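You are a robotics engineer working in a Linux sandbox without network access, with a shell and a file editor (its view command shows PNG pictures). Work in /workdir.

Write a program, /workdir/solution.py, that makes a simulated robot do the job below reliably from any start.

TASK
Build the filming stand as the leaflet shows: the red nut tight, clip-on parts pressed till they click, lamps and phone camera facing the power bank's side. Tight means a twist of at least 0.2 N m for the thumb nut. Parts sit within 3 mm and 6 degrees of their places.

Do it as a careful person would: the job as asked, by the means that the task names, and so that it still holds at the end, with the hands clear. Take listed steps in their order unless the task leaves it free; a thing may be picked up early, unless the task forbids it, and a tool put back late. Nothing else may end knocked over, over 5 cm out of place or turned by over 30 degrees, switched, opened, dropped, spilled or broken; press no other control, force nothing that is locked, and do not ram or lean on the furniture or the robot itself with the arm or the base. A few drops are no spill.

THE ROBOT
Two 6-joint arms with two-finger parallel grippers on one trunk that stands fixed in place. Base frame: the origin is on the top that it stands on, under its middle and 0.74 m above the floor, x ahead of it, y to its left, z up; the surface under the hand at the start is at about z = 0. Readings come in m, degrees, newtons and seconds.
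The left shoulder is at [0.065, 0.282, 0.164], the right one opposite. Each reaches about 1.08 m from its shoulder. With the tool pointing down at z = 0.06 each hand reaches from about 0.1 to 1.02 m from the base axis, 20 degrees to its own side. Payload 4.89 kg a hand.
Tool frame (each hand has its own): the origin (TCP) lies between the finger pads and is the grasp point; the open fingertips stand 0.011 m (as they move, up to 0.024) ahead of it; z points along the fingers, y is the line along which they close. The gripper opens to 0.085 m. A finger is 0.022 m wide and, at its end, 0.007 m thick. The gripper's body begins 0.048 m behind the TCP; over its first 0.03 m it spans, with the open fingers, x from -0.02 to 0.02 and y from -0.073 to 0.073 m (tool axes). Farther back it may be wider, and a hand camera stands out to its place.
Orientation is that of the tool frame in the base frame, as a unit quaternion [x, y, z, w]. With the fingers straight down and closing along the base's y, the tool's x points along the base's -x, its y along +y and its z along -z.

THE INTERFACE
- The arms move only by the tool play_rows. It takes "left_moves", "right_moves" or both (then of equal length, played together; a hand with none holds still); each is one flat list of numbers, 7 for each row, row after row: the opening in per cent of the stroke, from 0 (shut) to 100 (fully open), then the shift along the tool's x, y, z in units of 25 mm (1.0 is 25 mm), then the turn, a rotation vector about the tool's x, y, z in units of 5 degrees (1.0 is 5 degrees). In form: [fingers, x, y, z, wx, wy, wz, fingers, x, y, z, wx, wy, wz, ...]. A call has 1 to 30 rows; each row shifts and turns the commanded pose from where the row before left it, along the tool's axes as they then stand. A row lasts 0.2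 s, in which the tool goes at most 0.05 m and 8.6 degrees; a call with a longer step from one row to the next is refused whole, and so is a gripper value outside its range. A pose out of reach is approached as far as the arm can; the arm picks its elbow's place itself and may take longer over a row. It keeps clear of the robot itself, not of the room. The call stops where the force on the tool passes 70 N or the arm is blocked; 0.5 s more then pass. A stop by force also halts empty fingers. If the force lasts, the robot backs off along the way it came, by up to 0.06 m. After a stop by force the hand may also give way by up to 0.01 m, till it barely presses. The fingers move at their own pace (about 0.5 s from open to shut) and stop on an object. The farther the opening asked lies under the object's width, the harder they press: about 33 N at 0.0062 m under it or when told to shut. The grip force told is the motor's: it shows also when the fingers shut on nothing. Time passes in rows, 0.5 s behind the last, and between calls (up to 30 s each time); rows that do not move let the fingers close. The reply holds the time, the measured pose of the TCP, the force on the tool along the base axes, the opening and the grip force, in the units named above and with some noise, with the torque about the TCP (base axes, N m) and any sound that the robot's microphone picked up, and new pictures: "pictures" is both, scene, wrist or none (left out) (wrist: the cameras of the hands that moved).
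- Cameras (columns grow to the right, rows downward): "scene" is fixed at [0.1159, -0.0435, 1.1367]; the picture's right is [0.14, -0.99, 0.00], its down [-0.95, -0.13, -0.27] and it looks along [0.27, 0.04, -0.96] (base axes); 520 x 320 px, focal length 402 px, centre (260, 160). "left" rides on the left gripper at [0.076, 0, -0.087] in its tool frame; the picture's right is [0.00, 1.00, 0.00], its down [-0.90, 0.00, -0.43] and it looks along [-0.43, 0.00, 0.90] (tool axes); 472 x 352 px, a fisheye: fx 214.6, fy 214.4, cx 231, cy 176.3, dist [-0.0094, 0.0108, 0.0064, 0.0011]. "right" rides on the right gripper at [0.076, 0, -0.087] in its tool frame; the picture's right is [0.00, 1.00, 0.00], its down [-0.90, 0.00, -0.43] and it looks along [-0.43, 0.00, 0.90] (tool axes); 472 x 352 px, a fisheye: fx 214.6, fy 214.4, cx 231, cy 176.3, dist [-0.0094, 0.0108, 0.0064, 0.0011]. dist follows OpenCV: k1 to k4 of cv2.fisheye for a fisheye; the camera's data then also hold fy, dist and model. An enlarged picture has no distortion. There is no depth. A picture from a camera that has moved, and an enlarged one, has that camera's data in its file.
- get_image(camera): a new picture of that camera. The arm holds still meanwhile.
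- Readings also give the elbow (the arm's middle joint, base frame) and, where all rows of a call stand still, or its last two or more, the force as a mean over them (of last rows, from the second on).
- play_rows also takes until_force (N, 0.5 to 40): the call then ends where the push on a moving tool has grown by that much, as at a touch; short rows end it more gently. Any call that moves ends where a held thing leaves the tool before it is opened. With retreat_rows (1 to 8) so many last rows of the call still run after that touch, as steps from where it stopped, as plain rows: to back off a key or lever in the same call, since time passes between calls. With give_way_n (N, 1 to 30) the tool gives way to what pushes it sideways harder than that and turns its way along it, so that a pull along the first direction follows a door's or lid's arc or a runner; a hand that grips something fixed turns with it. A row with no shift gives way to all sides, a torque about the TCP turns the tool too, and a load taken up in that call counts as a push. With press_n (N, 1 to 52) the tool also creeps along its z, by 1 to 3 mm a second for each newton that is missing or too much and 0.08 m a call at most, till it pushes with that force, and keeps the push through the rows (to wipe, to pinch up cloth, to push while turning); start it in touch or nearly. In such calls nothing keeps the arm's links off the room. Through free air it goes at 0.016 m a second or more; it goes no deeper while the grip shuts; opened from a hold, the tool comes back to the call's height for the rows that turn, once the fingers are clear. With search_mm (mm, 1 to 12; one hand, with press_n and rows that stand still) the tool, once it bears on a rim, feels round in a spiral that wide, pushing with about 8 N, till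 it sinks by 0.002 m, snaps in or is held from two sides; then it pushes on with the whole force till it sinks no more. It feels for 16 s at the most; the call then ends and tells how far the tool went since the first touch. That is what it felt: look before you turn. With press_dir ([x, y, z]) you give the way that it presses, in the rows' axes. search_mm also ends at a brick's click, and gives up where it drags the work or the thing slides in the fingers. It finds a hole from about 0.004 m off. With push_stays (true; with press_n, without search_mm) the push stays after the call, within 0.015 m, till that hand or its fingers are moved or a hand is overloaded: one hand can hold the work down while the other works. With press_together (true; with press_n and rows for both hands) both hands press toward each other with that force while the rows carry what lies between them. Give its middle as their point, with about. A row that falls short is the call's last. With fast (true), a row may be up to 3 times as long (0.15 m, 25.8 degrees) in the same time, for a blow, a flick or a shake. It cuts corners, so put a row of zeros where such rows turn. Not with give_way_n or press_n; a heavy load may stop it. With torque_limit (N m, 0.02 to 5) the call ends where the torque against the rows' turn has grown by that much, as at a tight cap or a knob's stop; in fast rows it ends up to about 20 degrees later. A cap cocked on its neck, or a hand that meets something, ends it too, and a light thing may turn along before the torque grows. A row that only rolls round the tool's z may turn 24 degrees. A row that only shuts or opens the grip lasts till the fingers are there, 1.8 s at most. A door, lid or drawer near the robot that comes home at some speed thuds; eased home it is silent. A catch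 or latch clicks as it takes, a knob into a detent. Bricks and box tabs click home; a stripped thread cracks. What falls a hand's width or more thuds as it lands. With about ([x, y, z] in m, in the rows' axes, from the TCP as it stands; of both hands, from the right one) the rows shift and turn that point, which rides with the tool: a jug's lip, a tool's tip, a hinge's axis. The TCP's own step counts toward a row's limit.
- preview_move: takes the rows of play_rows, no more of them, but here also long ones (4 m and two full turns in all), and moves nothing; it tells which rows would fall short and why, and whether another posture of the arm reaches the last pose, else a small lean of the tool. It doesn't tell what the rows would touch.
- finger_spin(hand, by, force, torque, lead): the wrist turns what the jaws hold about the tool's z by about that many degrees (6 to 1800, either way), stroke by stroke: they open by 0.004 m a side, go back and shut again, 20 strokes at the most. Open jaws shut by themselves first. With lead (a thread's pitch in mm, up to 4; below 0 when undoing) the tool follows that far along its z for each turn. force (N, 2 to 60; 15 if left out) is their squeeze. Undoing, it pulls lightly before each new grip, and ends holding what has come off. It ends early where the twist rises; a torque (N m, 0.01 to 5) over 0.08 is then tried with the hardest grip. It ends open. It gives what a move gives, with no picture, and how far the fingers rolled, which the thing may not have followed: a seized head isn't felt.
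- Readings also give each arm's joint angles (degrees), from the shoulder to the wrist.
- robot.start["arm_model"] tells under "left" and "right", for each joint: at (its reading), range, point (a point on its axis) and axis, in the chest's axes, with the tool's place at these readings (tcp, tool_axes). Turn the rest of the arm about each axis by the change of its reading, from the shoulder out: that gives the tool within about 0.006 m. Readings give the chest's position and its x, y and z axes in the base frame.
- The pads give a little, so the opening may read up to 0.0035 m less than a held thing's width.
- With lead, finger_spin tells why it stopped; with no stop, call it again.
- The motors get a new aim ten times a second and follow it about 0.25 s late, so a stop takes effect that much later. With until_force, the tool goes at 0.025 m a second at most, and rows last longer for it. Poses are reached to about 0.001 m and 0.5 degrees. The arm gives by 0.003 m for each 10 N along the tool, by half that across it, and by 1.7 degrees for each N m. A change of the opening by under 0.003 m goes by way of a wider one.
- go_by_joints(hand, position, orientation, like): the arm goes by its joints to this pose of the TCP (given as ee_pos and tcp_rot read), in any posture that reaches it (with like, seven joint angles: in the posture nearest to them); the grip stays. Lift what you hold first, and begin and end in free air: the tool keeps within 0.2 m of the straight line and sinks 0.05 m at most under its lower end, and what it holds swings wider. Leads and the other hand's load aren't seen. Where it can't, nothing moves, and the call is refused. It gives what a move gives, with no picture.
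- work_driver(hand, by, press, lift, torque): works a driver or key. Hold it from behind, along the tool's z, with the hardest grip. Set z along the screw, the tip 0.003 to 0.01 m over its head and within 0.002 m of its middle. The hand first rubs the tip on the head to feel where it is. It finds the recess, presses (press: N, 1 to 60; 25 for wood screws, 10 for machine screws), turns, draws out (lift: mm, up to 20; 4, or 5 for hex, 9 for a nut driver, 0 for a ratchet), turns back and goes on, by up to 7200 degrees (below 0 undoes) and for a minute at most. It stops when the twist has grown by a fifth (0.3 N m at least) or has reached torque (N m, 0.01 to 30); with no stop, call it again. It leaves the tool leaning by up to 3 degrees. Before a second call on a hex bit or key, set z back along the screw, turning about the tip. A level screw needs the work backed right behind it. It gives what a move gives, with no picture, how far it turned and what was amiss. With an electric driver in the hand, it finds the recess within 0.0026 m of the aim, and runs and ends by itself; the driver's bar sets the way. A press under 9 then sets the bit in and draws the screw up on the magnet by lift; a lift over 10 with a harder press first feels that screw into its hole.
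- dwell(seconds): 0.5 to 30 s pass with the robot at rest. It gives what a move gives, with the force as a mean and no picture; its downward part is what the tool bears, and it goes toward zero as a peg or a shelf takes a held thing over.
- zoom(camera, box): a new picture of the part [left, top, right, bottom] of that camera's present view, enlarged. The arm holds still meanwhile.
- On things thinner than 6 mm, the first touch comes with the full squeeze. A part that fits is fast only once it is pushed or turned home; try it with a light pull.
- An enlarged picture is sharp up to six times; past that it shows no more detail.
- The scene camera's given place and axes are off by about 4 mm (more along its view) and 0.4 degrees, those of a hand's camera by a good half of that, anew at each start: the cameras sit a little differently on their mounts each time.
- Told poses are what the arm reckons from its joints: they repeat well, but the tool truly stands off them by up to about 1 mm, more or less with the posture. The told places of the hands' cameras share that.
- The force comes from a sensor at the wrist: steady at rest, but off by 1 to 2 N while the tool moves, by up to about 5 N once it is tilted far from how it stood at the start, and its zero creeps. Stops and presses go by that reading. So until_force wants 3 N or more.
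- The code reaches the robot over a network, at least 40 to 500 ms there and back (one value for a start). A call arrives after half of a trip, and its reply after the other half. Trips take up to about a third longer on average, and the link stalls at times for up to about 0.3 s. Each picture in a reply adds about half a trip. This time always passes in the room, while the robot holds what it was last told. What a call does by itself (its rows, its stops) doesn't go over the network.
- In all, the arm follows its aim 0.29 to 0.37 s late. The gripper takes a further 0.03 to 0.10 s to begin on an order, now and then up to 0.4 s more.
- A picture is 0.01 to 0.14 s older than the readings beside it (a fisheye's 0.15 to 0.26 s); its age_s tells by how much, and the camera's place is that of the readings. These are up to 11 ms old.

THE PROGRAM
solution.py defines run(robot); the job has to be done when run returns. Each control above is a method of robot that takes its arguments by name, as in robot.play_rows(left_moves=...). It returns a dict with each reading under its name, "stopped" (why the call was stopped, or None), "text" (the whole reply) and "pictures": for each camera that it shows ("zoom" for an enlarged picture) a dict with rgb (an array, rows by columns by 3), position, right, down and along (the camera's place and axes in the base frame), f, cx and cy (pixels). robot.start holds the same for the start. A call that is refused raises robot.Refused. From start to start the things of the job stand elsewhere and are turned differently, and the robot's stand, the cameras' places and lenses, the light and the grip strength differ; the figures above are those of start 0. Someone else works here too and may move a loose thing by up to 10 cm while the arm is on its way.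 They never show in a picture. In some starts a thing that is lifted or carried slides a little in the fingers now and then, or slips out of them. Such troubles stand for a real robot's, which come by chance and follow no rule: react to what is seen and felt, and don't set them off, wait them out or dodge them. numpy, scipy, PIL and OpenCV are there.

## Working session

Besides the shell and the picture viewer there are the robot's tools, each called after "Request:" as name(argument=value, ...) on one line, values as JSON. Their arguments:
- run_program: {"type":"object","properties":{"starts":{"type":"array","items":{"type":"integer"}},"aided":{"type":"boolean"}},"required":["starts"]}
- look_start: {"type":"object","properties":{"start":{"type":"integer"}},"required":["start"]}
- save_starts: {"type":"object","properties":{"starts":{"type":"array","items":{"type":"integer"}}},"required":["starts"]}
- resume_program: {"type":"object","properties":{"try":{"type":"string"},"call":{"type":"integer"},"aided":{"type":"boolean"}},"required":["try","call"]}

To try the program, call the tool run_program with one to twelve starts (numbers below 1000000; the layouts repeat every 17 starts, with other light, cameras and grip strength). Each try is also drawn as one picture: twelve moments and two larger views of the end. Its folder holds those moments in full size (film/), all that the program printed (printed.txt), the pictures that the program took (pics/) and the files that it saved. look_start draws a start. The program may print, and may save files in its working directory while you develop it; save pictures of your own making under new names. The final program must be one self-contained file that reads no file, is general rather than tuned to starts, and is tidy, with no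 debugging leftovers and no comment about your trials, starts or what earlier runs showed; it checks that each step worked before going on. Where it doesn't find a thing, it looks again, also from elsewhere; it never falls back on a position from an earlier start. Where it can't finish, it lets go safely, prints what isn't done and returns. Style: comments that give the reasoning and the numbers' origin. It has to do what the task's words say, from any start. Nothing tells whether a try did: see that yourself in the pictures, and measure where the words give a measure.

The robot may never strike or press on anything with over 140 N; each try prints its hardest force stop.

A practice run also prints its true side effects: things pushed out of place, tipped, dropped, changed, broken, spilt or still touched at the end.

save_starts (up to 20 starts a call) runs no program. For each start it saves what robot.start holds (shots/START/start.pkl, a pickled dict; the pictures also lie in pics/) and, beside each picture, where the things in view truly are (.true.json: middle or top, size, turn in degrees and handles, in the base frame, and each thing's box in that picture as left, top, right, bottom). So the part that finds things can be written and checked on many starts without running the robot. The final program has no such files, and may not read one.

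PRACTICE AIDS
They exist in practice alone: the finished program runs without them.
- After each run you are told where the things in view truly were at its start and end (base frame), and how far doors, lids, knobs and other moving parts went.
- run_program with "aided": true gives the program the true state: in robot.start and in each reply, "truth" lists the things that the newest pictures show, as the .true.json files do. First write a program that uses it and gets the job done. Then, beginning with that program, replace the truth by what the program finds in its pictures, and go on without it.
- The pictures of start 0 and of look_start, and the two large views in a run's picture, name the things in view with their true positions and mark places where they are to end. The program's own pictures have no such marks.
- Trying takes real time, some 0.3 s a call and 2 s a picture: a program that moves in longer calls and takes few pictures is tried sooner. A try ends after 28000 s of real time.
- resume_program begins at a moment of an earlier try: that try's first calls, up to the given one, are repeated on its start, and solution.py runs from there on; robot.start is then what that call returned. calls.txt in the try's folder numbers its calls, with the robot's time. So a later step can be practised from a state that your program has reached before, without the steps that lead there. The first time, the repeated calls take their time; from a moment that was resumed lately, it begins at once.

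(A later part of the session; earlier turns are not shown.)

```bash
cd /workdir; awk '/== phone/,0' runs/033_start122/log.txt | grep -v preview | awk '{k=$2; if($1~/^look/ && k==p){n++; if(n>12) next} else n=0; p=k; print}' | cut -c1-200 | head -c 9000
```

```text
== phone call 787 2165s clicks 6
  look378 phone: [1.8, -0.7, 0.1] [0.0, 0.0, 0.3] score 0.93 sup 0.57 seen 1.00 f563
  look379 phone: [0.1, -0.7, 0.0] [0.0, 0.0, 0.3] score 0.89 sup 0.02 seen 0.92 f563
  look380 phone: [1.9, -0.7, 0.1] [0.0, 0.0, 0.3] score 0.93 sup 0.76 seen 1.00 f563
  look381 phone: [-2.0, -0.7, 0.0] [0.0, 0.0, 0.3] score 0.85 sup 0.01 seen 0.69 f563
  look382 phone: [4.1, -0.6, 0.0] [0.0, 0.0, 0.3] score 0.90 sup 0.65 seen 1.00 f563
  look383 phone: [-4.0, -0.7, 0.0] [0.0, 0.0, 0.3] score 0.84 sup 0.01 seen 0.69 f563
  look384 phone: [0.1, -0.7, 0.0] [0.0, 0.0, 0.3] score 0.89 sup 0.02 seen 0.93 f563
  look385 phone: [0.1, -0.7, 0.0] [0.0, 0.0, 0.3] score 0.89 sup 0.02 seen 0.92 f563
  look386 phone: [1.9, -0.7, 0.1] [0.0, 0.0, 0.3] score 0.93 sup 0.71 seen 1.00 f563
  look387 phone: [1.9, -0.7, 66.1] [180.0, 0.5, 0.0] score 0.93 sup 0.77 seen 1.00 f563
  look388 phone: [1.9, -0.7, 66.1] [-0.5, 180.0, 0.0] score 0.93 sup 0.77 seen 1.00 f563
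  look389 phone: [1.9, -0.7, 0.1] [0.0, 0.0, -179.7] score 0.93 sup 0.77 seen 1.00 f563
  picked phone left tilt 0/0 firm #803 w8.0 F[0.2, -0.0, -0.2]
DROP phone from [0.41, 0.15, 0.145] 10/24
   #809 t1612 l  p[409.5, 150.0, 173.0] F[0.1, -0.1, -0.6] M[0.05, -0.01, 0.01] w20.3  ['thud']
!! Trying again: the phone slipped out of the fingers.
   truth phone [([0.399, 0.108, 0.01], -157.0, 'tilt', 79, [0.0, 0.02])] noted [0.41, 0.15, 0.145]
  spot phone [[0.03, 0.05], [0.57, 0.42]] 3v True [0.399, 0.108, 0.011] yaw 23 lean 102 truth [([0.399, 0.108, 0.01], -157.0, 'tilt', 79, [0.0, 0.02])]
  spot phone [[-0.04, -0.03], [0.59, 0.38]] 6v True [0.399, 0.108, 0.01] yaw 23 lean 101 truth [([0.399, 0.108, 0.01], -157.0, 'tilt', 79, [0.0, 0.02])]
  look390 phone: [-1.6, -0.5, 1.6] [-0.3, 0.6, 2.6] score 0.81 sup 0.75 seen 1.00 f583
  look391 phone: [-0.3, -1.6, -0.0] [-0.2, 0.1, -0.5] score 0.79 sup 0.72 seen 1.00 f583
  look392 phone: [-1.4, -0.6, 1.5] [-0.2, 0.6, 2.1] score 0.79 sup 0.72 seen 1.00 f583
  look393 phone: [-0.7, -1.4, -0.0] [-0.1, 0.3, 0.4] score 0.78 sup 0.71 seen 1.00 f583
  look394 phone: [0.3, -1.8, 0.9] [-0.7, 0.7, -2.5] score 0.69 sup 0.62 seen 1.00 f583
  look395 phone: [-1.7, -0.5, 1.6] [-0.3, 0.6, 2.8] score 0.81 sup 0.75 seen 1.00 f583
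  look396 phone: [-0.3, -1.6, -0.0] [-0.2, 0.1, -0.5] score 0.79 sup 0.72 seen 1.00 f583
  look397 phone: [-1.6, -0.5, 1.6] [-0.3, 0.6, 2.5] score 0.81 sup 0.75 seen 1.00 f583
  look398 phone: [-1.0, -1.3, -0.1] [-0.3, 0.4, 1.3] score 0.76 sup 0.67 seen 1.00 f583
  look399 phone: [-0.6, -1.0, 65.9] [179.7, 2.0, -0.6] score 0.76 sup 0.67 seen 1.00 f583
  look400 phone: [-0.6, -1.0, 65.9] [2.0, -179.6, 0.4] score 0.76 sup 0.67 seen 1.00 f583
  look401 phone: [-1.0, -1.3, -0.1] [-0.6, -0.4, -178.7] score 0.76 sup 0.67 seen 1.00 f583
!! Trying again: the phone stands otherwise than was planned for.
  look402 phone: [1.5, -1.8, -1.6] [0.2, -0.5, -0.6] score 0.90 sup 0.86 seen 0.97 f611
  look403 phone: [2.6, -2.2, -1.6] [0.2, -0.4, -1.3] score 0.90 sup 0.72 seen 0.97 f611
  look404 phone: [2.6, -2.2, -1.6] [0.2, -0.4, -1.3] score 0.90 sup 0.71 seen 0.97 f611
  look405 phone: [0.7, -1.4, -1.4] [0.0, -0.6, 0.0] score 0.73 sup 0.52 seen 0.97 f611
  look406 phone: [2.7, -2.2, -1.6] [0.3, -0.4, -1.3] score 0.89 sup 0.69 seen 0.97 f611
  look407 phone: [0.8, -1.4, -1.4] [0.0, -0.6, -0.0] score 0.76 sup 0.60 seen 0.97 f611
  look408 phone: [2.6, -2.2, -1.6] [0.2, -0.4, -1.3] score 0.90 sup 0.72 seen 0.97 f611
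  look409 phone: [1.2, 1.4, -0.5] [0.3, -0.6, -2.8] score 0.74 sup 0.60 seen 0.97 f611
  look410 phone: [1.5, -1.9, -1.6] [0.3, -0.5, -0.5] score 0.90 sup 0.85 seen 0.97 f611
  look411 phone: [1.0, -2.2, 64.4] [-179.7, 0.7, -0.7] score 0.90 sup 0.85 seen 0.97 f611
  look412 phone: [1.0, -2.2, 64.4] [0.7, 179.5, 0.4] score 0.90 sup 0.85 seen 0.97 f611
  look413 phone: [1.5, -1.9, -1.6] [-0.7, -0.4, 179.5] score 0.90 sup 0.85 seen 0.97 f611
!! Trying again: the phone stands otherwise than was planned for.
  look414 phone: [0.6, -0.6, -0.1] [0.3, 0.3, -0.1] score 0.93 sup 0.91 seen 0.97 f643
  look415 phone: [0.6, -0.6, -0.1] [0.3, 0.3, -0.1] score 0.93 sup 0.91 seen 0.97 f643
  look416 phone: [0.6, -0.6, -0.1] [0.3, 0.3, -0.1] score 0.93 sup 0.91 seen 0.97 f643
  look417 phone: [0.5, -0.6, -0.1] [0.3, 0.3, -0.1] score 0.93 sup 0.91 seen 0.97 f643
  look418 phone: [0.6, -0.6, -0.1] [0.3, 0.3, -0.1] score 0.93 sup 0.91 seen 0.97 f643
  look419 phone: [-1.5, 0.1, 0.1] [-0.1, -0.1, 1.4] score 0.64 sup 0.31 seen 0.97 f643
  look420 phone: [0.6, -0.6, -0.1] [0.3, 0.3, -0.1] score 0.93 sup 0.91 seen 0.97 f643
  look421 phone: [0.6, -0.6, -0.1] [0.3, 0.2, -0.1] score 0.93 sup 0.91 seen 0.97 f643
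  look422 phone: [0.6, -0.7, -0.1] [0.3, 0.3, -0.1] score 0.93 sup 0.91 seen 0.97 f643
  look423 phone: [0.9, -1.1, 65.9] [-179.7, 0.1, 0.4] score 0.93 sup 0.91 seen 0.97 f643
  look424 phone: [0.9, -1.1, 65.9] [-0.1, -179.7, -0.5] score 0.93 sup 0.91 seen 0.97 f643
  look425 phone: [0.6, -0.7, -0.1] [0.4, -0.5, 179.9] score 0.93 sup 0.91 seen 0.97 f643
  picked phone left tilt 90/11 pinch #869 w66.1 F[0.7, -0.6, 0.1]
  look426 phone held: True [0.1, 0.1, -2.0] [-0.0, 0.1, 0.0] score 0.84 sup 0.85 seen 0.68 fit 1/10
  hand over... 872
  look427 phone held: True [0.1, 0.1, -0.2] [0.0, 0.0, 0.0] score 0.83 sup 0.87 seen 0.68 fit 2/10
  picked phone right tilt 15/49 firm #894 w8.0 F[1.1, 4.5, -1.1]
  handed True 899
  look428 bar+: [0.2, 0.6, -0.1] [-0.1, -0.5, -0.2] score 0.80 sup 0.79 seen 0.55 f1215
  look429 bar+: [0.2, 0.6, -0.1] [-0.1, -0.5, -0.2] score 0.80 sup 0.79 seen 0.55 f1215
  look430 bar+: [0.2, 0.6, -0.1] [-0.1, -0.5, -0.2] score 0.80 sup 0.79 seen 0.55 f1215
  look431 bar+: [0.1, 0.6, -0.1] [-0.1, -0.6, -0.2] score 0.80 sup 0.79 seen 0.55 f1215
  look432 bar+: [0.2, 0.6, -0.2] [-0.1, -0.4, -0.1] score 0.79 sup 0.78 seen 0.55 f1215
  look433 bar+: [0.1, 0.6, -0.1] [-0.1, -0.6, -0.2] score 0.80 sup 0.78 seen 0.55 f1215
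  look434 bar+: [0.2, 0.6, -0.2] [-0.1, -0.5, -0.2] score 0.80 sup 0.79 seen 0.55 f1215
  look435 bar+: [0.2, 0.6, -0.1] [-0.1, -0.6, -0.2] score 0.80 sup 0.80 seen 0.55 f1215
  look436 bar+: [0.2, 0.6, -0.1] [-0.1, -0.6, -0.2] score 0.80 sup 0.79 seen 0.55 f1215
  look437 cradle: [0.0, 0.0, -0.0] [0.0, -0.0, 0.0] score 0.83 sup 0.82 seen 0.70 f1215
  inserted: left -1.2 off [-0.1, -2.1, -0.9] [-0.3, 0.0, 0.0]
  look438 bar+: [-0.0, -0.1, 0.1] [0.2, 0.1, 0.0] score 0.81 sup 0.54 seen 0.43 f522
  look439 bar+: [-0.0, -0.1, 0.0] [0.2, 0.1, 0.0] score 0.81 sup 0.54 seen 0.43 f522
  look440 bar+: [0.1, -0.1, 0.2] [0.2, 0.1, 0.1] score 0.81 sup 0.57 seen 0.43 f522
  look441 bar+: [-0.1, -0.1, -0.1] [0.2, -0.2, 0.0] score 0.81 sup 0.52 seen 0.44 f522
  look442 bar+: [0.2, -0.1, 0.3] [0.2, 0.2, 0.1] score 0.81 sup 0.55 seen 0.43 f522
  look443 bar+: [-0.2, -0.1, -0.0] [0.2, -0.4, 0.0] score 0.80 sup 0.50 seen 0.44 f522
  look444 bar+: [-0.0, -0.1, 0.0] [0.2, 0.1, 0.1] score 0.81 sup 0.53 seen 0.43 f522
  look445 bar+: [-0.0, -0.1, 0.1] [0.2, 0.0, 0.0] score 0.81 sup 0.54 seen 0.43 f522
  look446 bar+: [-0.0, -0.1, 0.1] [0.2, 0.1, 0.0] score 0.81 sup 0.54 seen 0.43 f522
  look447 phone: [-0.1, -0.0, 0.4] [0.0, 0.1, -0.1] score 0.87 sup 0.04 seen 1.00 f522
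!! The stand is built.
END 943 2614s clicks 6
VERDICT ['left lamp 4.1mm yaw -2 tilt 0', 'blue filter 4.5mm yaw -2 tilt 0', 'orange filter 4.1mm yaw -2 tilt 0', 'phone 4.0mm yaw 178 tilt 180']
```

```bash
cd /workdir; cat dev/lv.py | head -c 3500; awk '/== blue/,/== orange/' runs/033_start132/log.txt | grep -v 'preview\|look[0-9]' | cut -c1-200 | head -c 6000
```

```text
"""Offline access to a run's records: R=Run('runs/022_start1'); R.view(n), R.fit(k), R.sheet(ks)"""
import sys,pickle,glob; sys.path.insert(0,'/workdir/dev')
from lib import *
import lib as L, fake, grid
from PIL import Image, ImageDraw
def diff(A,B,axes=None):
    R=(A if axes is None else axes)[:3,:3]
    return f"{np.round(R.T@(B[:3,3]-A[:3,3])/MM,1)} {np.round(R.T@A[:3,:3]@turn_of(inv(A)@B)/DEG,1)}"
def overlay(view,items,others=()):
    im=(255*(view.rgb/255.)**0.6).astype('uint8')
    for shape,T in items:
        t=Trace(view,shape,T,others,0.001)
        for p,o in zip(t.pixels,t.outline):
            x,y=np.rint(p).astype(int); im[y:y+2,x:x+2]=(255,0,0) if o else (0,200,255)
    return im
def sheet(ims,cols=4,scale=0.7,labels=None,out='/tmp/g.png'):
    w=int(472*scale); rows=(len(ims)+cols-1)//cols; S=Image.new('RGB',(cols*w,rows*w))
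    for k,im in enumerate(ims):
        im=Image.fromarray(im); r=w/max(im.size); im=im.resize((int(im.size[0]*r),int(im.size[1]*r)),Image.LANCZOS)
        if labels: ImageDraw.Draw(im).text((2,2),str(labels[k]),fill=(255,255,0))
        S.paste(im,(k%cols*w,k//cols*w))
    S.save(out)
class Run:
    def __init__(s,d):
        d=d if '/' in d else glob.glob(f'/workdir/runs/{d}')[0]
        s.d=d; s.recs=[]; f=open(d+'/rec.pkl','rb')
        while True:
            try: s.recs.append(pickle.load(f))
            except Exception: break
        s.of=lambda kind:[r for r in s.recs if r['kind']==kind]
        s.start=s.of('start')[-1]['start']; robot=fake.Fake(0,L); robot.start=s.start
        s.room=Room(robot); s.scout=Scout(s.room); s.eyes=s.scout.eyes; s.views={r['n']:r for r in s.of('view')}; s.fits=s.of('fit'); s.spots=s.of('spot'); s.cache={}
        files=sorted(glob.glob(d+'/pics/*_zoom.png'),key=lambda p:int(p.split('/')[-1].split('_')[0]))
        s.files=dict(zip(sorted(s.views),files[len(files)-len(s.views):] if len(files)>len(s.views)+1 else files))
    def view(s,n):
        v=s.views[n]; T=v.get('told',v.get('T'))
        for h,a in s.room.arms.items(): a.read(v['arms'][h])
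        if n not in s.cache:
            rgb=np.array(Image.open(s.files[n]).convert('RGB'))
            w=s.cache[n]=View(dict(rgb=rgb,position=T[:3,3],right=T[:3,0],down=T[:3,1],along=T[:3,2],f=v['f'],cx=v['centre'][0]+.5,cy=v['centre'][1]+.5),v['T'] if 'T' in v else T@s.eyes.mounts[v['camera']],s.eyes.screens()); w.camera=v['camera']; w.n=n; w.truth=v['truth']
        return s.cache[n]
    def load(s,r):
        """set the room as it was for a fit or spot record; returns thing, views"""
        s.eyes.mounts.update(r['mounts'])
        for n,t in s.room.things.items(): t.T=r['T'][n]; t.missing=r['missing'][n]; t.host=s.room.things.get(r['host'][n])
        return s.room.things[r['name']],[s.view(n) for n in r['views']]
    def pictures(s,k):
        r=s.fits[k]; th,views=s.load(r)
        return [overlay(v,[(th.shape,r['after'])],s.room.around(th)) for v in views]
    def sheet(s,ks,**o):
        ims=[(k,im) for k in ks for im in s.pictures(k)]
        sheet([i for _,i in ims],labels=[k for k,_ in ims],**o)
== blue filter call 675 1704s clicks 6
  picked blue filter left tilt 0/0 firm #691 w2.8 F[-1.2, -0.1, -0.0]
DROP blue filter from [0.11, 0.017, 0.261] 16/18
   #698 t1225 l  p[110.3, 16.6, 304.3] F[-0.7, -0.2, -0.5] M[0.03, -0.09, 0.0] w14.7  ['thud']
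!! Trying again: the blue filter slipped out of the fingers.
   truth blue filter [([0.091, 0.041, 0.002], 171.0, 'tilt', 90, [0.0, 0.003])] noted [0.11, 0.017, 0.261]
  spot blue filter [[0.14, 0.18], [0.76, 0.82]] 3v True [0.091, 0.041, 0.001] yaw -9 lean 90 truth [([0.091, 0.041, 0.002], 171.0, 'tilt', 90, [0.0, 0.003])]
  spot blue filter [[0.04, 0.04], [0.61, 0.76]] 6v True [0.092, 0.041, 0.002] yaw -9 lean 90 truth [([0.091, 0.041, 0.002], 171.0, 'tilt', 90, [0.0, 0.003])]
  shove 731
!! Trying again: the blue filter had to be pushed to where a hand can get at it.
   truth blue filter [([0.091, 0.041, 0.002], 171.0, 'tilt', 90, [0.0, 0.003])] noted [0.171, -0.005, 0.002]
  spot blue filter [[0.09, 0.11], [0.91, 0.79]] 3v True [0.09, 0.04, 0.002] yaw -9 lean 90 truth [([0.091, 0.041, 0.002], 171.0, 'tilt', 90, [0.0, 0.003])]
  spot blue filter [[0.03, 0.03], [0.55, 0.61]] 6v True [0.09, 0.04, 0.002] yaw 172 lean 90 truth [([0.091, 0.041, 0.002], 171.0, 'tilt', 90, [0.0, 0.003])]
  shove 780
!! Trying again: the blue filter had to be pushed to where a hand can get at it.
   truth blue filter [([0.091, 0.041, 0.002], 171.0, 'tilt', 90, [0.0, 0.003])] noted [0.168, -0.003, 0.002]
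  spot blue filter [[0.06, 0.07], [0.89, 0.81]] 3v True [0.09, 0.04, 0.002] yaw 171 lean 90 truth [([0.091, 0.041, 0.002], 171.0, 'tilt', 90, [0.0, 0.003])]
  spot blue filter [[0.03, 0.03], [0.54, 0.58]] 6v True [0.091, 0.038, 0.007] yaw 172 lean 90 truth [([0.091, 0.041, 0.002], 171.0, 'tilt', 90, [0.0, 0.003])]
  shove 831
!! Trying again: the blue filter had to be pushed to where a hand can get at it.
   truth blue filter [([0.091, 0.041, 0.002], 171.0, 'tilt', 90, [0.0, 0.003])] noted [0.17, -0.006, 0.006]
  spot blue filter [[0.06, 0.08], [0.9, 0.8]] 3v True [0.09, 0.04, 0.002] yaw 172 lean 90 truth [([0.091, 0.041, 0.002], 171.0, 'tilt', 90, [0.0, 0.003])]
  spot blue filter [[0.03, 0.03], [0.55, 0.6]] 6v True [0.09, 0.04, 0.002] yaw 172 lean 90 truth [([0.091, 0.041, 0.002], 171.0, 'tilt', 90, [0.0, 0.003])]
  shove 882
!! Trying again: the blue filter had to be pushed to where a hand can get at it.
   truth blue filter [([0.091, 0.041, 0.002], 171.0, 'tilt', 90, [0.0, 0.003])] noted [0.169, -0.005, 0.002]
  spot blue filter [[0.1, 0.12], [0.9, 0.8]] 3v True [0.09, 0.04, 0.002] yaw -9 lean 90 truth [([0.091, 0.041, 0.002], 171.0, 'tilt', 90, [0.0, 0.003])]
  spot blue filter [[0.03, 0.04], [0.56, 0.61]] 6v True [0.092, 0.038, 0.007] yaw -8 lean 90 truth [([0.091, 0.041, 0.002], 171.0, 'tilt', 90, [0.0, 0.003])]
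  shove 933
!! Trying again: the blue filter had to be pushed to where a hand can get at it.
   truth blue filter [([0.091, 0.041, 0.002], 171.0, 'tilt', 90, [0.0, 0.003])] noted [0.169, -0.007, 0.006]
  spot blue filter [[0.08, 0.1], [0.92, 0.82]] 3v True [0.09, 0.04, 0.002] yaw -8 lean 90 truth [([0.091, 0.041, 0.002], 171.0, 'tilt', 90, [0.0, 0.003])]
  spot blue filter [[0.03, 0.03], [0.6, 0.67]] 6v True [0.09, 0.041, 0.002] yaw 172 lean 90 truth [([0.091, 0.041, 0.002], 171.0, 'tilt', 90, [0.0, 0.003])]
  shove 984
!! Trying again: the blue filter had to be pushed to where a hand can get at it.
   truth blue filter [([0.091, 0.041, 0.002], 171.0, 'tilt', 90, [0.0, 0.003])] noted [0.168, -0.004, 0.0]
  spot blue filter [[0.1, 0.12], [0.93, 0.82]] 3v True [0.09, 0.04, 0.002] yaw -9 lean 90 truth [([0.091, 0.041, 0.002], 171.0, 'tilt', 90, [0.0, 0.003])]
  spot blue filter [[0.03, 0.04], [0.57, 0.62]] 6v True [0.09, 0.04, 0.002] yaw -9 lean 90 truth [([0.091, 0.041, 0.002], 171.0, 'tilt', 90, [0.0, 0.003])]
  shove 1035
!! Trying again: the blue filter had to be pushed to where a hand can get at it.
   truth blue filter [([0.091, 0.041, 0.002], 171.0, 'tilt', 90, [0.0, 0.003])] noted [0.167, -0.004, 0.001]
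  spot blue filter [[0.07, 0.08], [0.92, 0.81]] 3v True [0.089, 0.04, 0.002] yaw -8 lean 90 truth [([0.091, 0.041, 0.002], 171.0, 'tilt', 90, [0.0, 0.003])]
  spot blue filter [[0.03, 0.03], [0.54, 0.61]] 6v True [0.089, 0.04, 0.002] yaw -8 lean 90 truth [([0.091, 0.041, 0.002], 171.0, 'tilt', 90, [0.0, 0.003])]
  shove 1086
!! Trying again: the blue filter had to be pushed to where a hand can get at it.
   truth blue filter [([0.091, 0.041, 0.002], 171.0, 'tilt', 90, [0.0, 0.003])] noted [0.168, -0.005, 0.001]
  spot blue filter [[0.07, 0.08], [0.87, 0.79]] 3v True [0.089, 0.04, 0.002] yaw -9 lean 90 truth [([0.091, 0.041, 0.002], 171.0, 'tilt', 90, [0.0, 0.003])]
  spot blue filter [[0.02, 0.03], [0.55, 0.61]] 6v True [0.09, 0.04, 0.002] yaw -9 lean 90 truth [([0.091, 0.041, 0.002], 171.0, 'tilt', 90, [0.0, 0.003])]
  shove 1137
!! Trying again: the blue filter had to be pushed to where a hand can get at it.
   truth blue filter [([0.091, 0.041, 0.002], 171.0, 'tilt', 90, [0.0, 0.003])] noted [0.168, -0.006, 0.001]
  spot blue filter [[0.09, 0.11], [0.91, 0.8]] 3v True [0.09, 0.04, 0.002] yaw -8 lean 90 truth [([0.091, 0.041, 0.002], 171.0, 'tilt', 90, [0.0, 0.003])]
  spot blue filter [[0.03, 0.04], [0.54, 0.6]] 6v True [0.09, 0.04, 0.002] yaw -8 lean 90 truth [([0.091, 0.041, 0.002], 171.0, 'tilt', 90, [0.0, 0.003])]
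  shove 1188
!! Trying again: the blue filter had to be pushed to where a hand can get at it.
   truth blue filter [([0.091, 0.041, 0.002], 171.0, 'tilt', 90, [0.0, 0.003])] noted [0.168, -0.006, 0.001]
  spot blue filter [[0.07, 0.09], [0.93, 0.81]] 3v True [0.09, 0.04, 0.002] yaw -8 lean 90 truth [([0.091, 0.041, 0.002], 171.0, 'tilt', 90, [0.0, 0.003])]
  spot blue filter [[0.03, 0.03], [0.56, 0.62]] 6v True [0.09, 0.04, 0.002] yaw -9 lean 90 truth [([0.091, 0.041, 0.002], 171.0, 'tilt', 90, [0.0, 0.003])]
  shove 1240
!! Trying again: the blue filter had to be pushed to where a hand can get at it.
   truth blue filter [([0
```

```bash
cd /workdir; ls dev | head -c 3000; echo; wc -l dev/p[0-9]*.py dev/q[0-9]*.py; ls runs | tail -12
```

```text
brief.sh
build.sh
carry.py
data.py
dbg.py
det.py
det1.py
det2.py
drops.py
ed.py
explib.py
fake.py
flow.py
grid.py
held.py
layouts.pkl
lg.sh
lib.py
lv.py
measure.py
mkdata.py
mv.py
old_find.py
old_view.py
oldlib.py
p1_geom.py
p2_shape.py
p3_view.py
p4_kin.py
p5_parts.py
p6_arm.py
p7_eyes.py
p8_find.py
p9_scout.py
previews.pkl
q1_plan.py
q2_build.py
recover.py
rect.py
sets
slides.py
spy.py
state.py
truth.py
x_basic.py
x_col.py
x_drop.py
x_drop2.py
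x_hands.py
x_mech.py
x_pads.py
x_pop.py
x_run.py
x_survey.py
x_truthspot.py
x_twist.py
z_run.py

   106 dev/p1_geom.py
   175 dev/p2_shape.py
   312 dev/p3_view.py
    77 dev/p4_kin.py
   143 dev/p5_parts.py
   438 dev/p6_arm.py
    76 dev/p7_eyes.py
   243 dev/p8_find.py
   259 dev/p9_scout.py
   259 dev/q1_plan.py
   560 dev/q2_build.py
  2648 total
032_start114
032_start115
032_start116
032_start117
033_start118
033_start119
033_start120
033_start121
033_start122
033_start123
033_start124
033_start132
```

```bash
cd /workdir; cat dev/p8_find.py | head -c 29000
```

```text
# ----------------------------------------------------------------------------
# Finding a thing whose place is not known: very many poses are guessed and rated
# roughly, the best are improved by small random changes, and then fitted properly
# ----------------------------------------------------------------------------

TABLE = (0.0, -0.58, 0.72, 0.58)  # the part of the table that is searched: x and y, from and to
SAMPLES = 256                     # so many points on a shape's faces and on its edges rate a pose at the most
BINS = 6                          # an edge's direction in a picture is told to 30 degrees


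def scatter(count):
    """Points in the unit square of which any first few lie evenly (the R2 sequence)."""
    return np.arange(1, count + 1)[:, None] * (0.7548776662, 0.5698402910) % 1


def sphere(count):
    height, angle = 2 * scatter(count)[:, 0] - 1, 2 * np.pi * scatter(count)[:, 1]
    radius = np.sqrt(1 - height ** 2)
    return np.column_stack([radius * np.cos(angle), radius * np.sin(angle), height])


DIRECTIONS = sphere(300)  # about 12 degrees apart
FLIPS = np.array([(-1, -1, 1), (1, -1, -1), (-1, 1, -1)])  # half turns about z, x and y


@functools.cache
def aspects(shape):
    """For each direction, what is seen of a shape from there (about its centre): points on the faces,
    on the edges and a step along these; the faces' solids; and what each of the points counts."""
    points, solids, weights = [], [], []
    for d in DIRECTIONS:
        eye, across = shape.centre + (0.3 + shape.reach) * d, unit(np.cross(d, (0.3, 0.5, 0.8)))
        rays = shape.centre + shape.reach * (2 * scatter(2500) - 1) @ [across, np.cross(d, across)] - eye
        depth, solid = shape.first_hit(eye, eye + rays, 0.0)
        hits = np.flatnonzero(np.isfinite(depth))
        faces = np.resize(hits, SAMPLES)
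        p, tangent, outline = shape.edges(eye)
        weight = np.linalg.norm(np.cross(tangent, d), axis=1) * np.where(outline, 1.0, 0.5)
        edges = np.searchsorted(np.cumsum(weight), scatter(SAMPLES)[:, 0] * weight.sum())
        points.append([eye + depth[faces, None] * rays[faces], p[edges], p[edges] + MM * tangent[edges]])
        solids.append(solid[faces])
        weights.append((len(hits), weight.sum()))
    return (np.array(points) - shape.centre).astype(np.float32), np.array(solids), weights / np.mean(weights, axis=0)


class Clues:
    """What one view says for and against a shape at each pixel, given the other things."""

    def __init__(self, view, shape, others):
        self.view, self.shape = view, shape
        self.depth = view.backdrop(others)
        names, self.layer = np.unique(shape.tints, return_inverse=True)
        # A tint counts for a pose only where nothing else accounts for it, and its absence against.
        shown = np.array([view.tints[name] for name in names], np.float32) / 255
        news = [0 if name in LACKS else view.open_table([(s, T) for s, T in others if {name, "ink"} & set(s.tints)])
                for name in names]
        self.faces = np.array([tint * new - (1 - tint) for tint, new in zip(shown, news)])

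    def rate(self, R, at, count):
        """For poses (axes, centre): the evidence summed over so many samples, and how much was in view."""
        view, (points, solids, weights) = self.view, aspects(self.shape)
        k = (np.einsum("nij,ni->nj", R, view.eye - at) @ DIRECTIONS.T).argmax(1)
        axes = (view.T[:3, :3].T @ R).transpose(0, 2, 1).astype(np.float32)
        local = points[k, :, :count] @ axes[:, None] + apply(inv(view.T), at).astype(np.float32)[:, None, None]
        pixels = local[..., :2] / np.maximum(local[..., 2:], 0.01) * view.f + view.centre.astype(np.float32)
        along = pixels[:, 2] - pixels[:, 1]
        bins = np.rint(np.arctan2(along[..., 1], along[..., 0]) * (BINS / np.pi)).astype(int) % BINS
        column, row = (np.clip(pixels[:, :2, :, i] + 0.5, 0, view.size[i] - 1).astype(int) for i in (0, 1))
        depth = self.depth[row, column]
        seen = local[:, :2, :, 2] < depth + 0.006
        faces = self.faces[self.layer[solids[k, :count]], row[:, 0], column[:, 0]] * seen[:, 0]
        edges = (view.creases[bins, row[:, 1], column[:, 1]] / np.float32(128) - 0.4) * seen[:, 1]
        # Edges count only as far as the tints between them are right.
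        right = 1 + np.minimum(faces, 0).sum(1) / (seen[:, 0].sum(1) + 1e-9)
        return weights[k, 0] * faces.mean(1) + weights[k, 1] * edges.mean(1) * right, (depth > 0).mean((1, 2))


def rate(clues, R, at, count):
    """The mean evidence for each pose in the views that show it; one view alone isn't trusted in full."""
    total, views = np.zeros(len(at)), np.ones(len(at))
    for clue in clues:
        near = clue.view.shows(at, clue.shape.reach)
        if near.any():
            evidence, framed = clue.rate(R[near], at[near], count)
            total[near] += evidence
            views[near] += framed
    return total / views


class Relief:
    """A map of the height of the highest of these things, or of the table."""

    def __init__(self, things):
        self.upper = np.zeros((450, 540), np.float32)
        for shape, T in things:
            points = apply(T, shape.skin(0.003))
            np.maximum.at(self.upper, self.cells(points), points[:, 2])
        self.lower = cv2.erode(self.upper, np.ones((5, 5)))

    @staticmethod
    def cells(points):
        return tuple(np.clip((points[..., k] + margin) / 0.003, 0, size - 1).astype(int)
                     for k, margin, size in ((0, 0.3, 450), (1, 0.8, 540)))

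    def sunk(self, points):
        """How deep each point lies under the map, at least and at most."""
        cells = self.cells(points)
        return [heights[cells] - points[..., 2] for heights in (self.lower, self.upper)]


def guesses(shape, clues, others, area, rests, yaws):
    """The likeliest poses of a shape, the best first. It stands as in one of the rests,
    turned within the yaws, or without rests it lies in any way on anything."""
    dice = np.random.default_rng(0)
    skin = dice.permutation(shape.skin(0.006) - shape.centre)[:150].astype(np.float32)
    # It may lie under the bar as well as on it, but nothing stays on the steep
    # leaflet, whose print looks like the parts.
    level = [(s, T) for s, T in others if s is not SHAPES["leaflet"]]
    low = [(s, T) for s, T in level if T[2, 3] < 0.1 and s is not SHAPES["bar"]]
    grounds = [] if rests else [Relief(level), Relief(low)]

    def sunk(R, at):
        points = skin @ R.transpose(0, 2, 1).astype(np.float32) + at[:, None].astype(np.float32)
        return np.array([ground.sunk(points) for ground in grounds])

    def draw(xy):
        count = len(xy)
        spin = Rotation.from_rotvec(np.outer(dice.uniform(*yaws, count), (0, 0, 1)))
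        if rests:
            rest = np.array(rests)[dice.integers(len(rests), size=count)]
            heights = rest[:, 2, :3] @ shape.centre + rest[:, 2, 3]
            return spin.as_matrix() @ rest[:, :3, :3], np.column_stack([xy, heights])
        # Half of the guesses lie flat on a face, the others lean.
        lean = Rotation.from_rotvec(dice.normal(0, 25 * DEG, (count, 3)) * dice.integers(2, size=(count, 1)))
        R = (spin * lean * Rotation.create_group("O")[dice.integers(24, size=count)]).as_matrix()
        heights = sunk(R, np.pad(xy, ((0, 0), (0, 1)))).max(-1).reshape(4, count)
        return R, np.column_stack([xy, np.choose(dice.integers(4, size=count), heights)])

    def distinct(R, at, ratings, count, distance, angle):
        chosen, free = [], np.ones(len(at), bool)
        while len(chosen) < count and free.any():
            chosen.append(np.where(free, ratings, -np.inf).argmax())
            free &= ((np.linalg.norm(at - at[chosen[-1]], axis=1) > distance)
                     | ((R * R[chosen[-1]]).sum((1, 2)) < 1 + 2 * np.cos(angle) - 1e-6))
        return R[chosen], at[chosen]

    size = min(shape.reach, 0.06)
    effort = 1 if rests else 3
    R, at = draw(area[:2] + scatter(12000 * effort) * np.subtract(area[2:], area[:2]))
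    sites = distinct(R, at, rate(clues, R, at, 24), 12 * effort, 0.7 * size, np.pi)[1]
    sites = [draw(site[:2] + dice.normal(0, 0.004 + size / 4, (700 * effort, 2))) for site in sites]
    sites = [distinct(R, at, rate(clues, R, at, 32), 4 + 2 * effort, 0.01, 25 * DEG) for R, at in sites]
    R, at = (np.concatenate(column) for column in zip(*sites))
    shift, turn = ((1, 1, 0), (0, 0, 1)) if rests else ((1, 1, 1), (1, 1, 1))
    for k, step in enumerate(np.geomspace(0.006, 0.0006, 16)):
        # The parts look much the same turned round or over, so that is tried with the best.
        if k == 8 and np.ptp(yaws) > np.pi:
            over = [(R[:4] * signs, at[:4] + (R[:4] - R[:4] * signs) @ skin.mean(0))
                    for signs in FLIPS[:1 if rests else 3]]
            R, at = (np.concatenate(column) for column in zip((R, at), *over))
        steps = step * dice.uniform(0.3, 1.3, (len(at), 32, 1)) * (np.arange(32) > 0)[:, None]
        turns = (steps * dice.normal(size=(len(at), 32, 3)) * turn).reshape(-1, 3) * 1.5 / shape.reach
        R = Rotation.from_rotvec(turns).as_matrix() @ np.repeat(R, 32, axis=0)
        at = (at[:, None] + steps * dice.normal(size=(len(at), 32, 3)) * shift).reshape(-1, 3)
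        ratings = rate(clues, R, at, 64 if k < 11 else 128)
        if grounds:  # It doesn't hover, and only a little of it can sink into a slot.
            least, most = sunk(R, at).swapaxes(0, 1)
            ratings -= 30 * (np.maximum(least, 0).mean(-1) + np.maximum(-most.max(-1) - 0.002, 0)).min(0)
        best = ratings.reshape(-1, 32).argmax(1) + 32 * np.arange(len(at) // 32)
        R, at = distinct(R[best], at[best], ratings[best], max(8, int(0.78 * len(best))), 0.004, 10 * DEG)
    return [pose(a, Rotation.from_matrix(r).as_rotvec()) @ pose(-shape.centre) for r, a in zip(R, at)]


def likeness(shape, T, views, others=()):
    """0 to 1: how well the pictures show each of the shape's tints where it should be."""
    skin, shares = shape.skin(0.004), {}
    points = apply(T, skin)
    for view in views:
        pixels = view.project(points)
        seen = view.inside(pixels)
        seen[seen] = ~view.blocked(points[seen], others)
        if seen.any():
            eye = apply(inv(T), view.eye)
            depth, solid = shape.first_hit(eye, skin[seen], 0.0)
            # Points near the outline are left out: a ray must pass through 1.5 mm of the thing.
            solid_enough = np.isfinite(depth) & np.isfinite(shape.first_hit(eye, skin[seen], 0.7 * MM)[0])
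            for tint in set(shape.tints[solid[solid_enough]]):
                at = pixels[seen][solid_enough & (shape.tints[solid] == tint)]
                shares.setdefault(tint, []).extend(sample(view.tints[tint], at) / 255)
    weights = [min(len(values), 20) for values in shares.values()]
    return np.average([np.mean(values) for values in shares.values()], weights=weights) if shares else 0.0


def laid_level(thing, T):
    """The pose into which a thing at T would settle on a level surface at its lowest point."""
    middle, hull = thing.skin.mean(0), ConvexHull(thing.skin).equations
    down = hull[:, :3] @ T[:3, :3].T
    angles = np.arccos(np.clip(-down[:, 2], -1, 1))
    # Of the faces of its hull that are nearly below, it takes the one that lets its middle sink lowest.
    k = (-hull @ (*middle, 1) + 0.002 * angles + (angles > angles.min() + 20 * DEG)).argmin()
    centre = apply(T, middle)
    T = pose(centre, unit(np.cross(down[k], (0, 0, -1))) * angles[k]) @ pose(-centre) @ T
    low = apply(T, thing.skin)[:, 2].min()
    return raised(T, -low) if low < 0.005 else T


def settle(thing, T, views, others, askew):
    """The fit of a thing that stands level, or else lies askew, within a few mm of the pose T."""
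    shape = thing.shape
    turn, spans = 0.003 / shape.reach, dict(x=0.003, y=0.003, z=0.0004)
    if askew:
        spans.update(z=0.003, rx=2 * turn, ry=turn)
    if not shape.round.all() or not askew and abs(T[2, 2]) < 0.9:
        spans.update(rz=turn)
    axes = pose(apply(T, shape.centre), turn_of(T) if askew else (0, 0, 0))
    return Fit(shape, T, views, freedoms(axes, **spans), others, searched=0)


def locate(thing, views, others, area, rests, decoys):
    """The likeliest pose of the thing in these pictures, with its rank and its merit (0 to 1).
    The decoys are places at which a close look has not shown it as it seemed to lie."""
    shape, found = thing.shape, []
    clues, yaws = [Clues(view, shape, others) for view in views], (-np.pi, np.pi)
    if thing.kind == "leaflet":  # it stands at the back and faces the robot
        area, yaws = (0.5, *area[1:]), (-130 * DEG, -50 * DEG)
    for guess in guesses(shape, clues, others, area, rests, yaws):
        near = [view for view in views if view.shows(apply(guess, shape.centre), shape.reach)]
        starts = [(guess, thing.kind == "bar")] if rests else [(laid_level(thing, guess), False), (guess, True)]
        for start, askew in starts:
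            fit = settle(thing, start, near, others, askew)
            points = apply(fit.T, thing.skin)
            gaps = np.min([np.full(len(points), 1.0)] + [s.distance(apply(inv(T), points)) for s, T in others], axis=0)
            # It can't be inside anything, and only leans where it has something to lean on.
            trust = 1 - 0.6 * ramp(np.mean(gaps < -0.002), 0.03, 0.3)
            trust *= 1 if rests or not askew else 0.95 if gaps.min() < 0.004 else 0.7
            rating = trust * rate(clues, fit.T[None, :3, :3], apply(fit.T, shape.centre)[None], SAMPLES)[0]
            merit = fit.score * likeness(shape, fit.T, near, others)
            merit *= 0.7 ** sum(np.linalg.norm(apply(fit.T, shape.centre) - decoy) < 0.04 for decoy in decoys)
            # Where nothing tells top from bottom, it is taken to be upright.
            found.append((rating * np.sqrt(merit) * (1 + 0.03 * fit.T[2, 2]), merit * min(1.0, rating / 0.3), fit.T))
    return max(found, key=lambda find: find[0])
```

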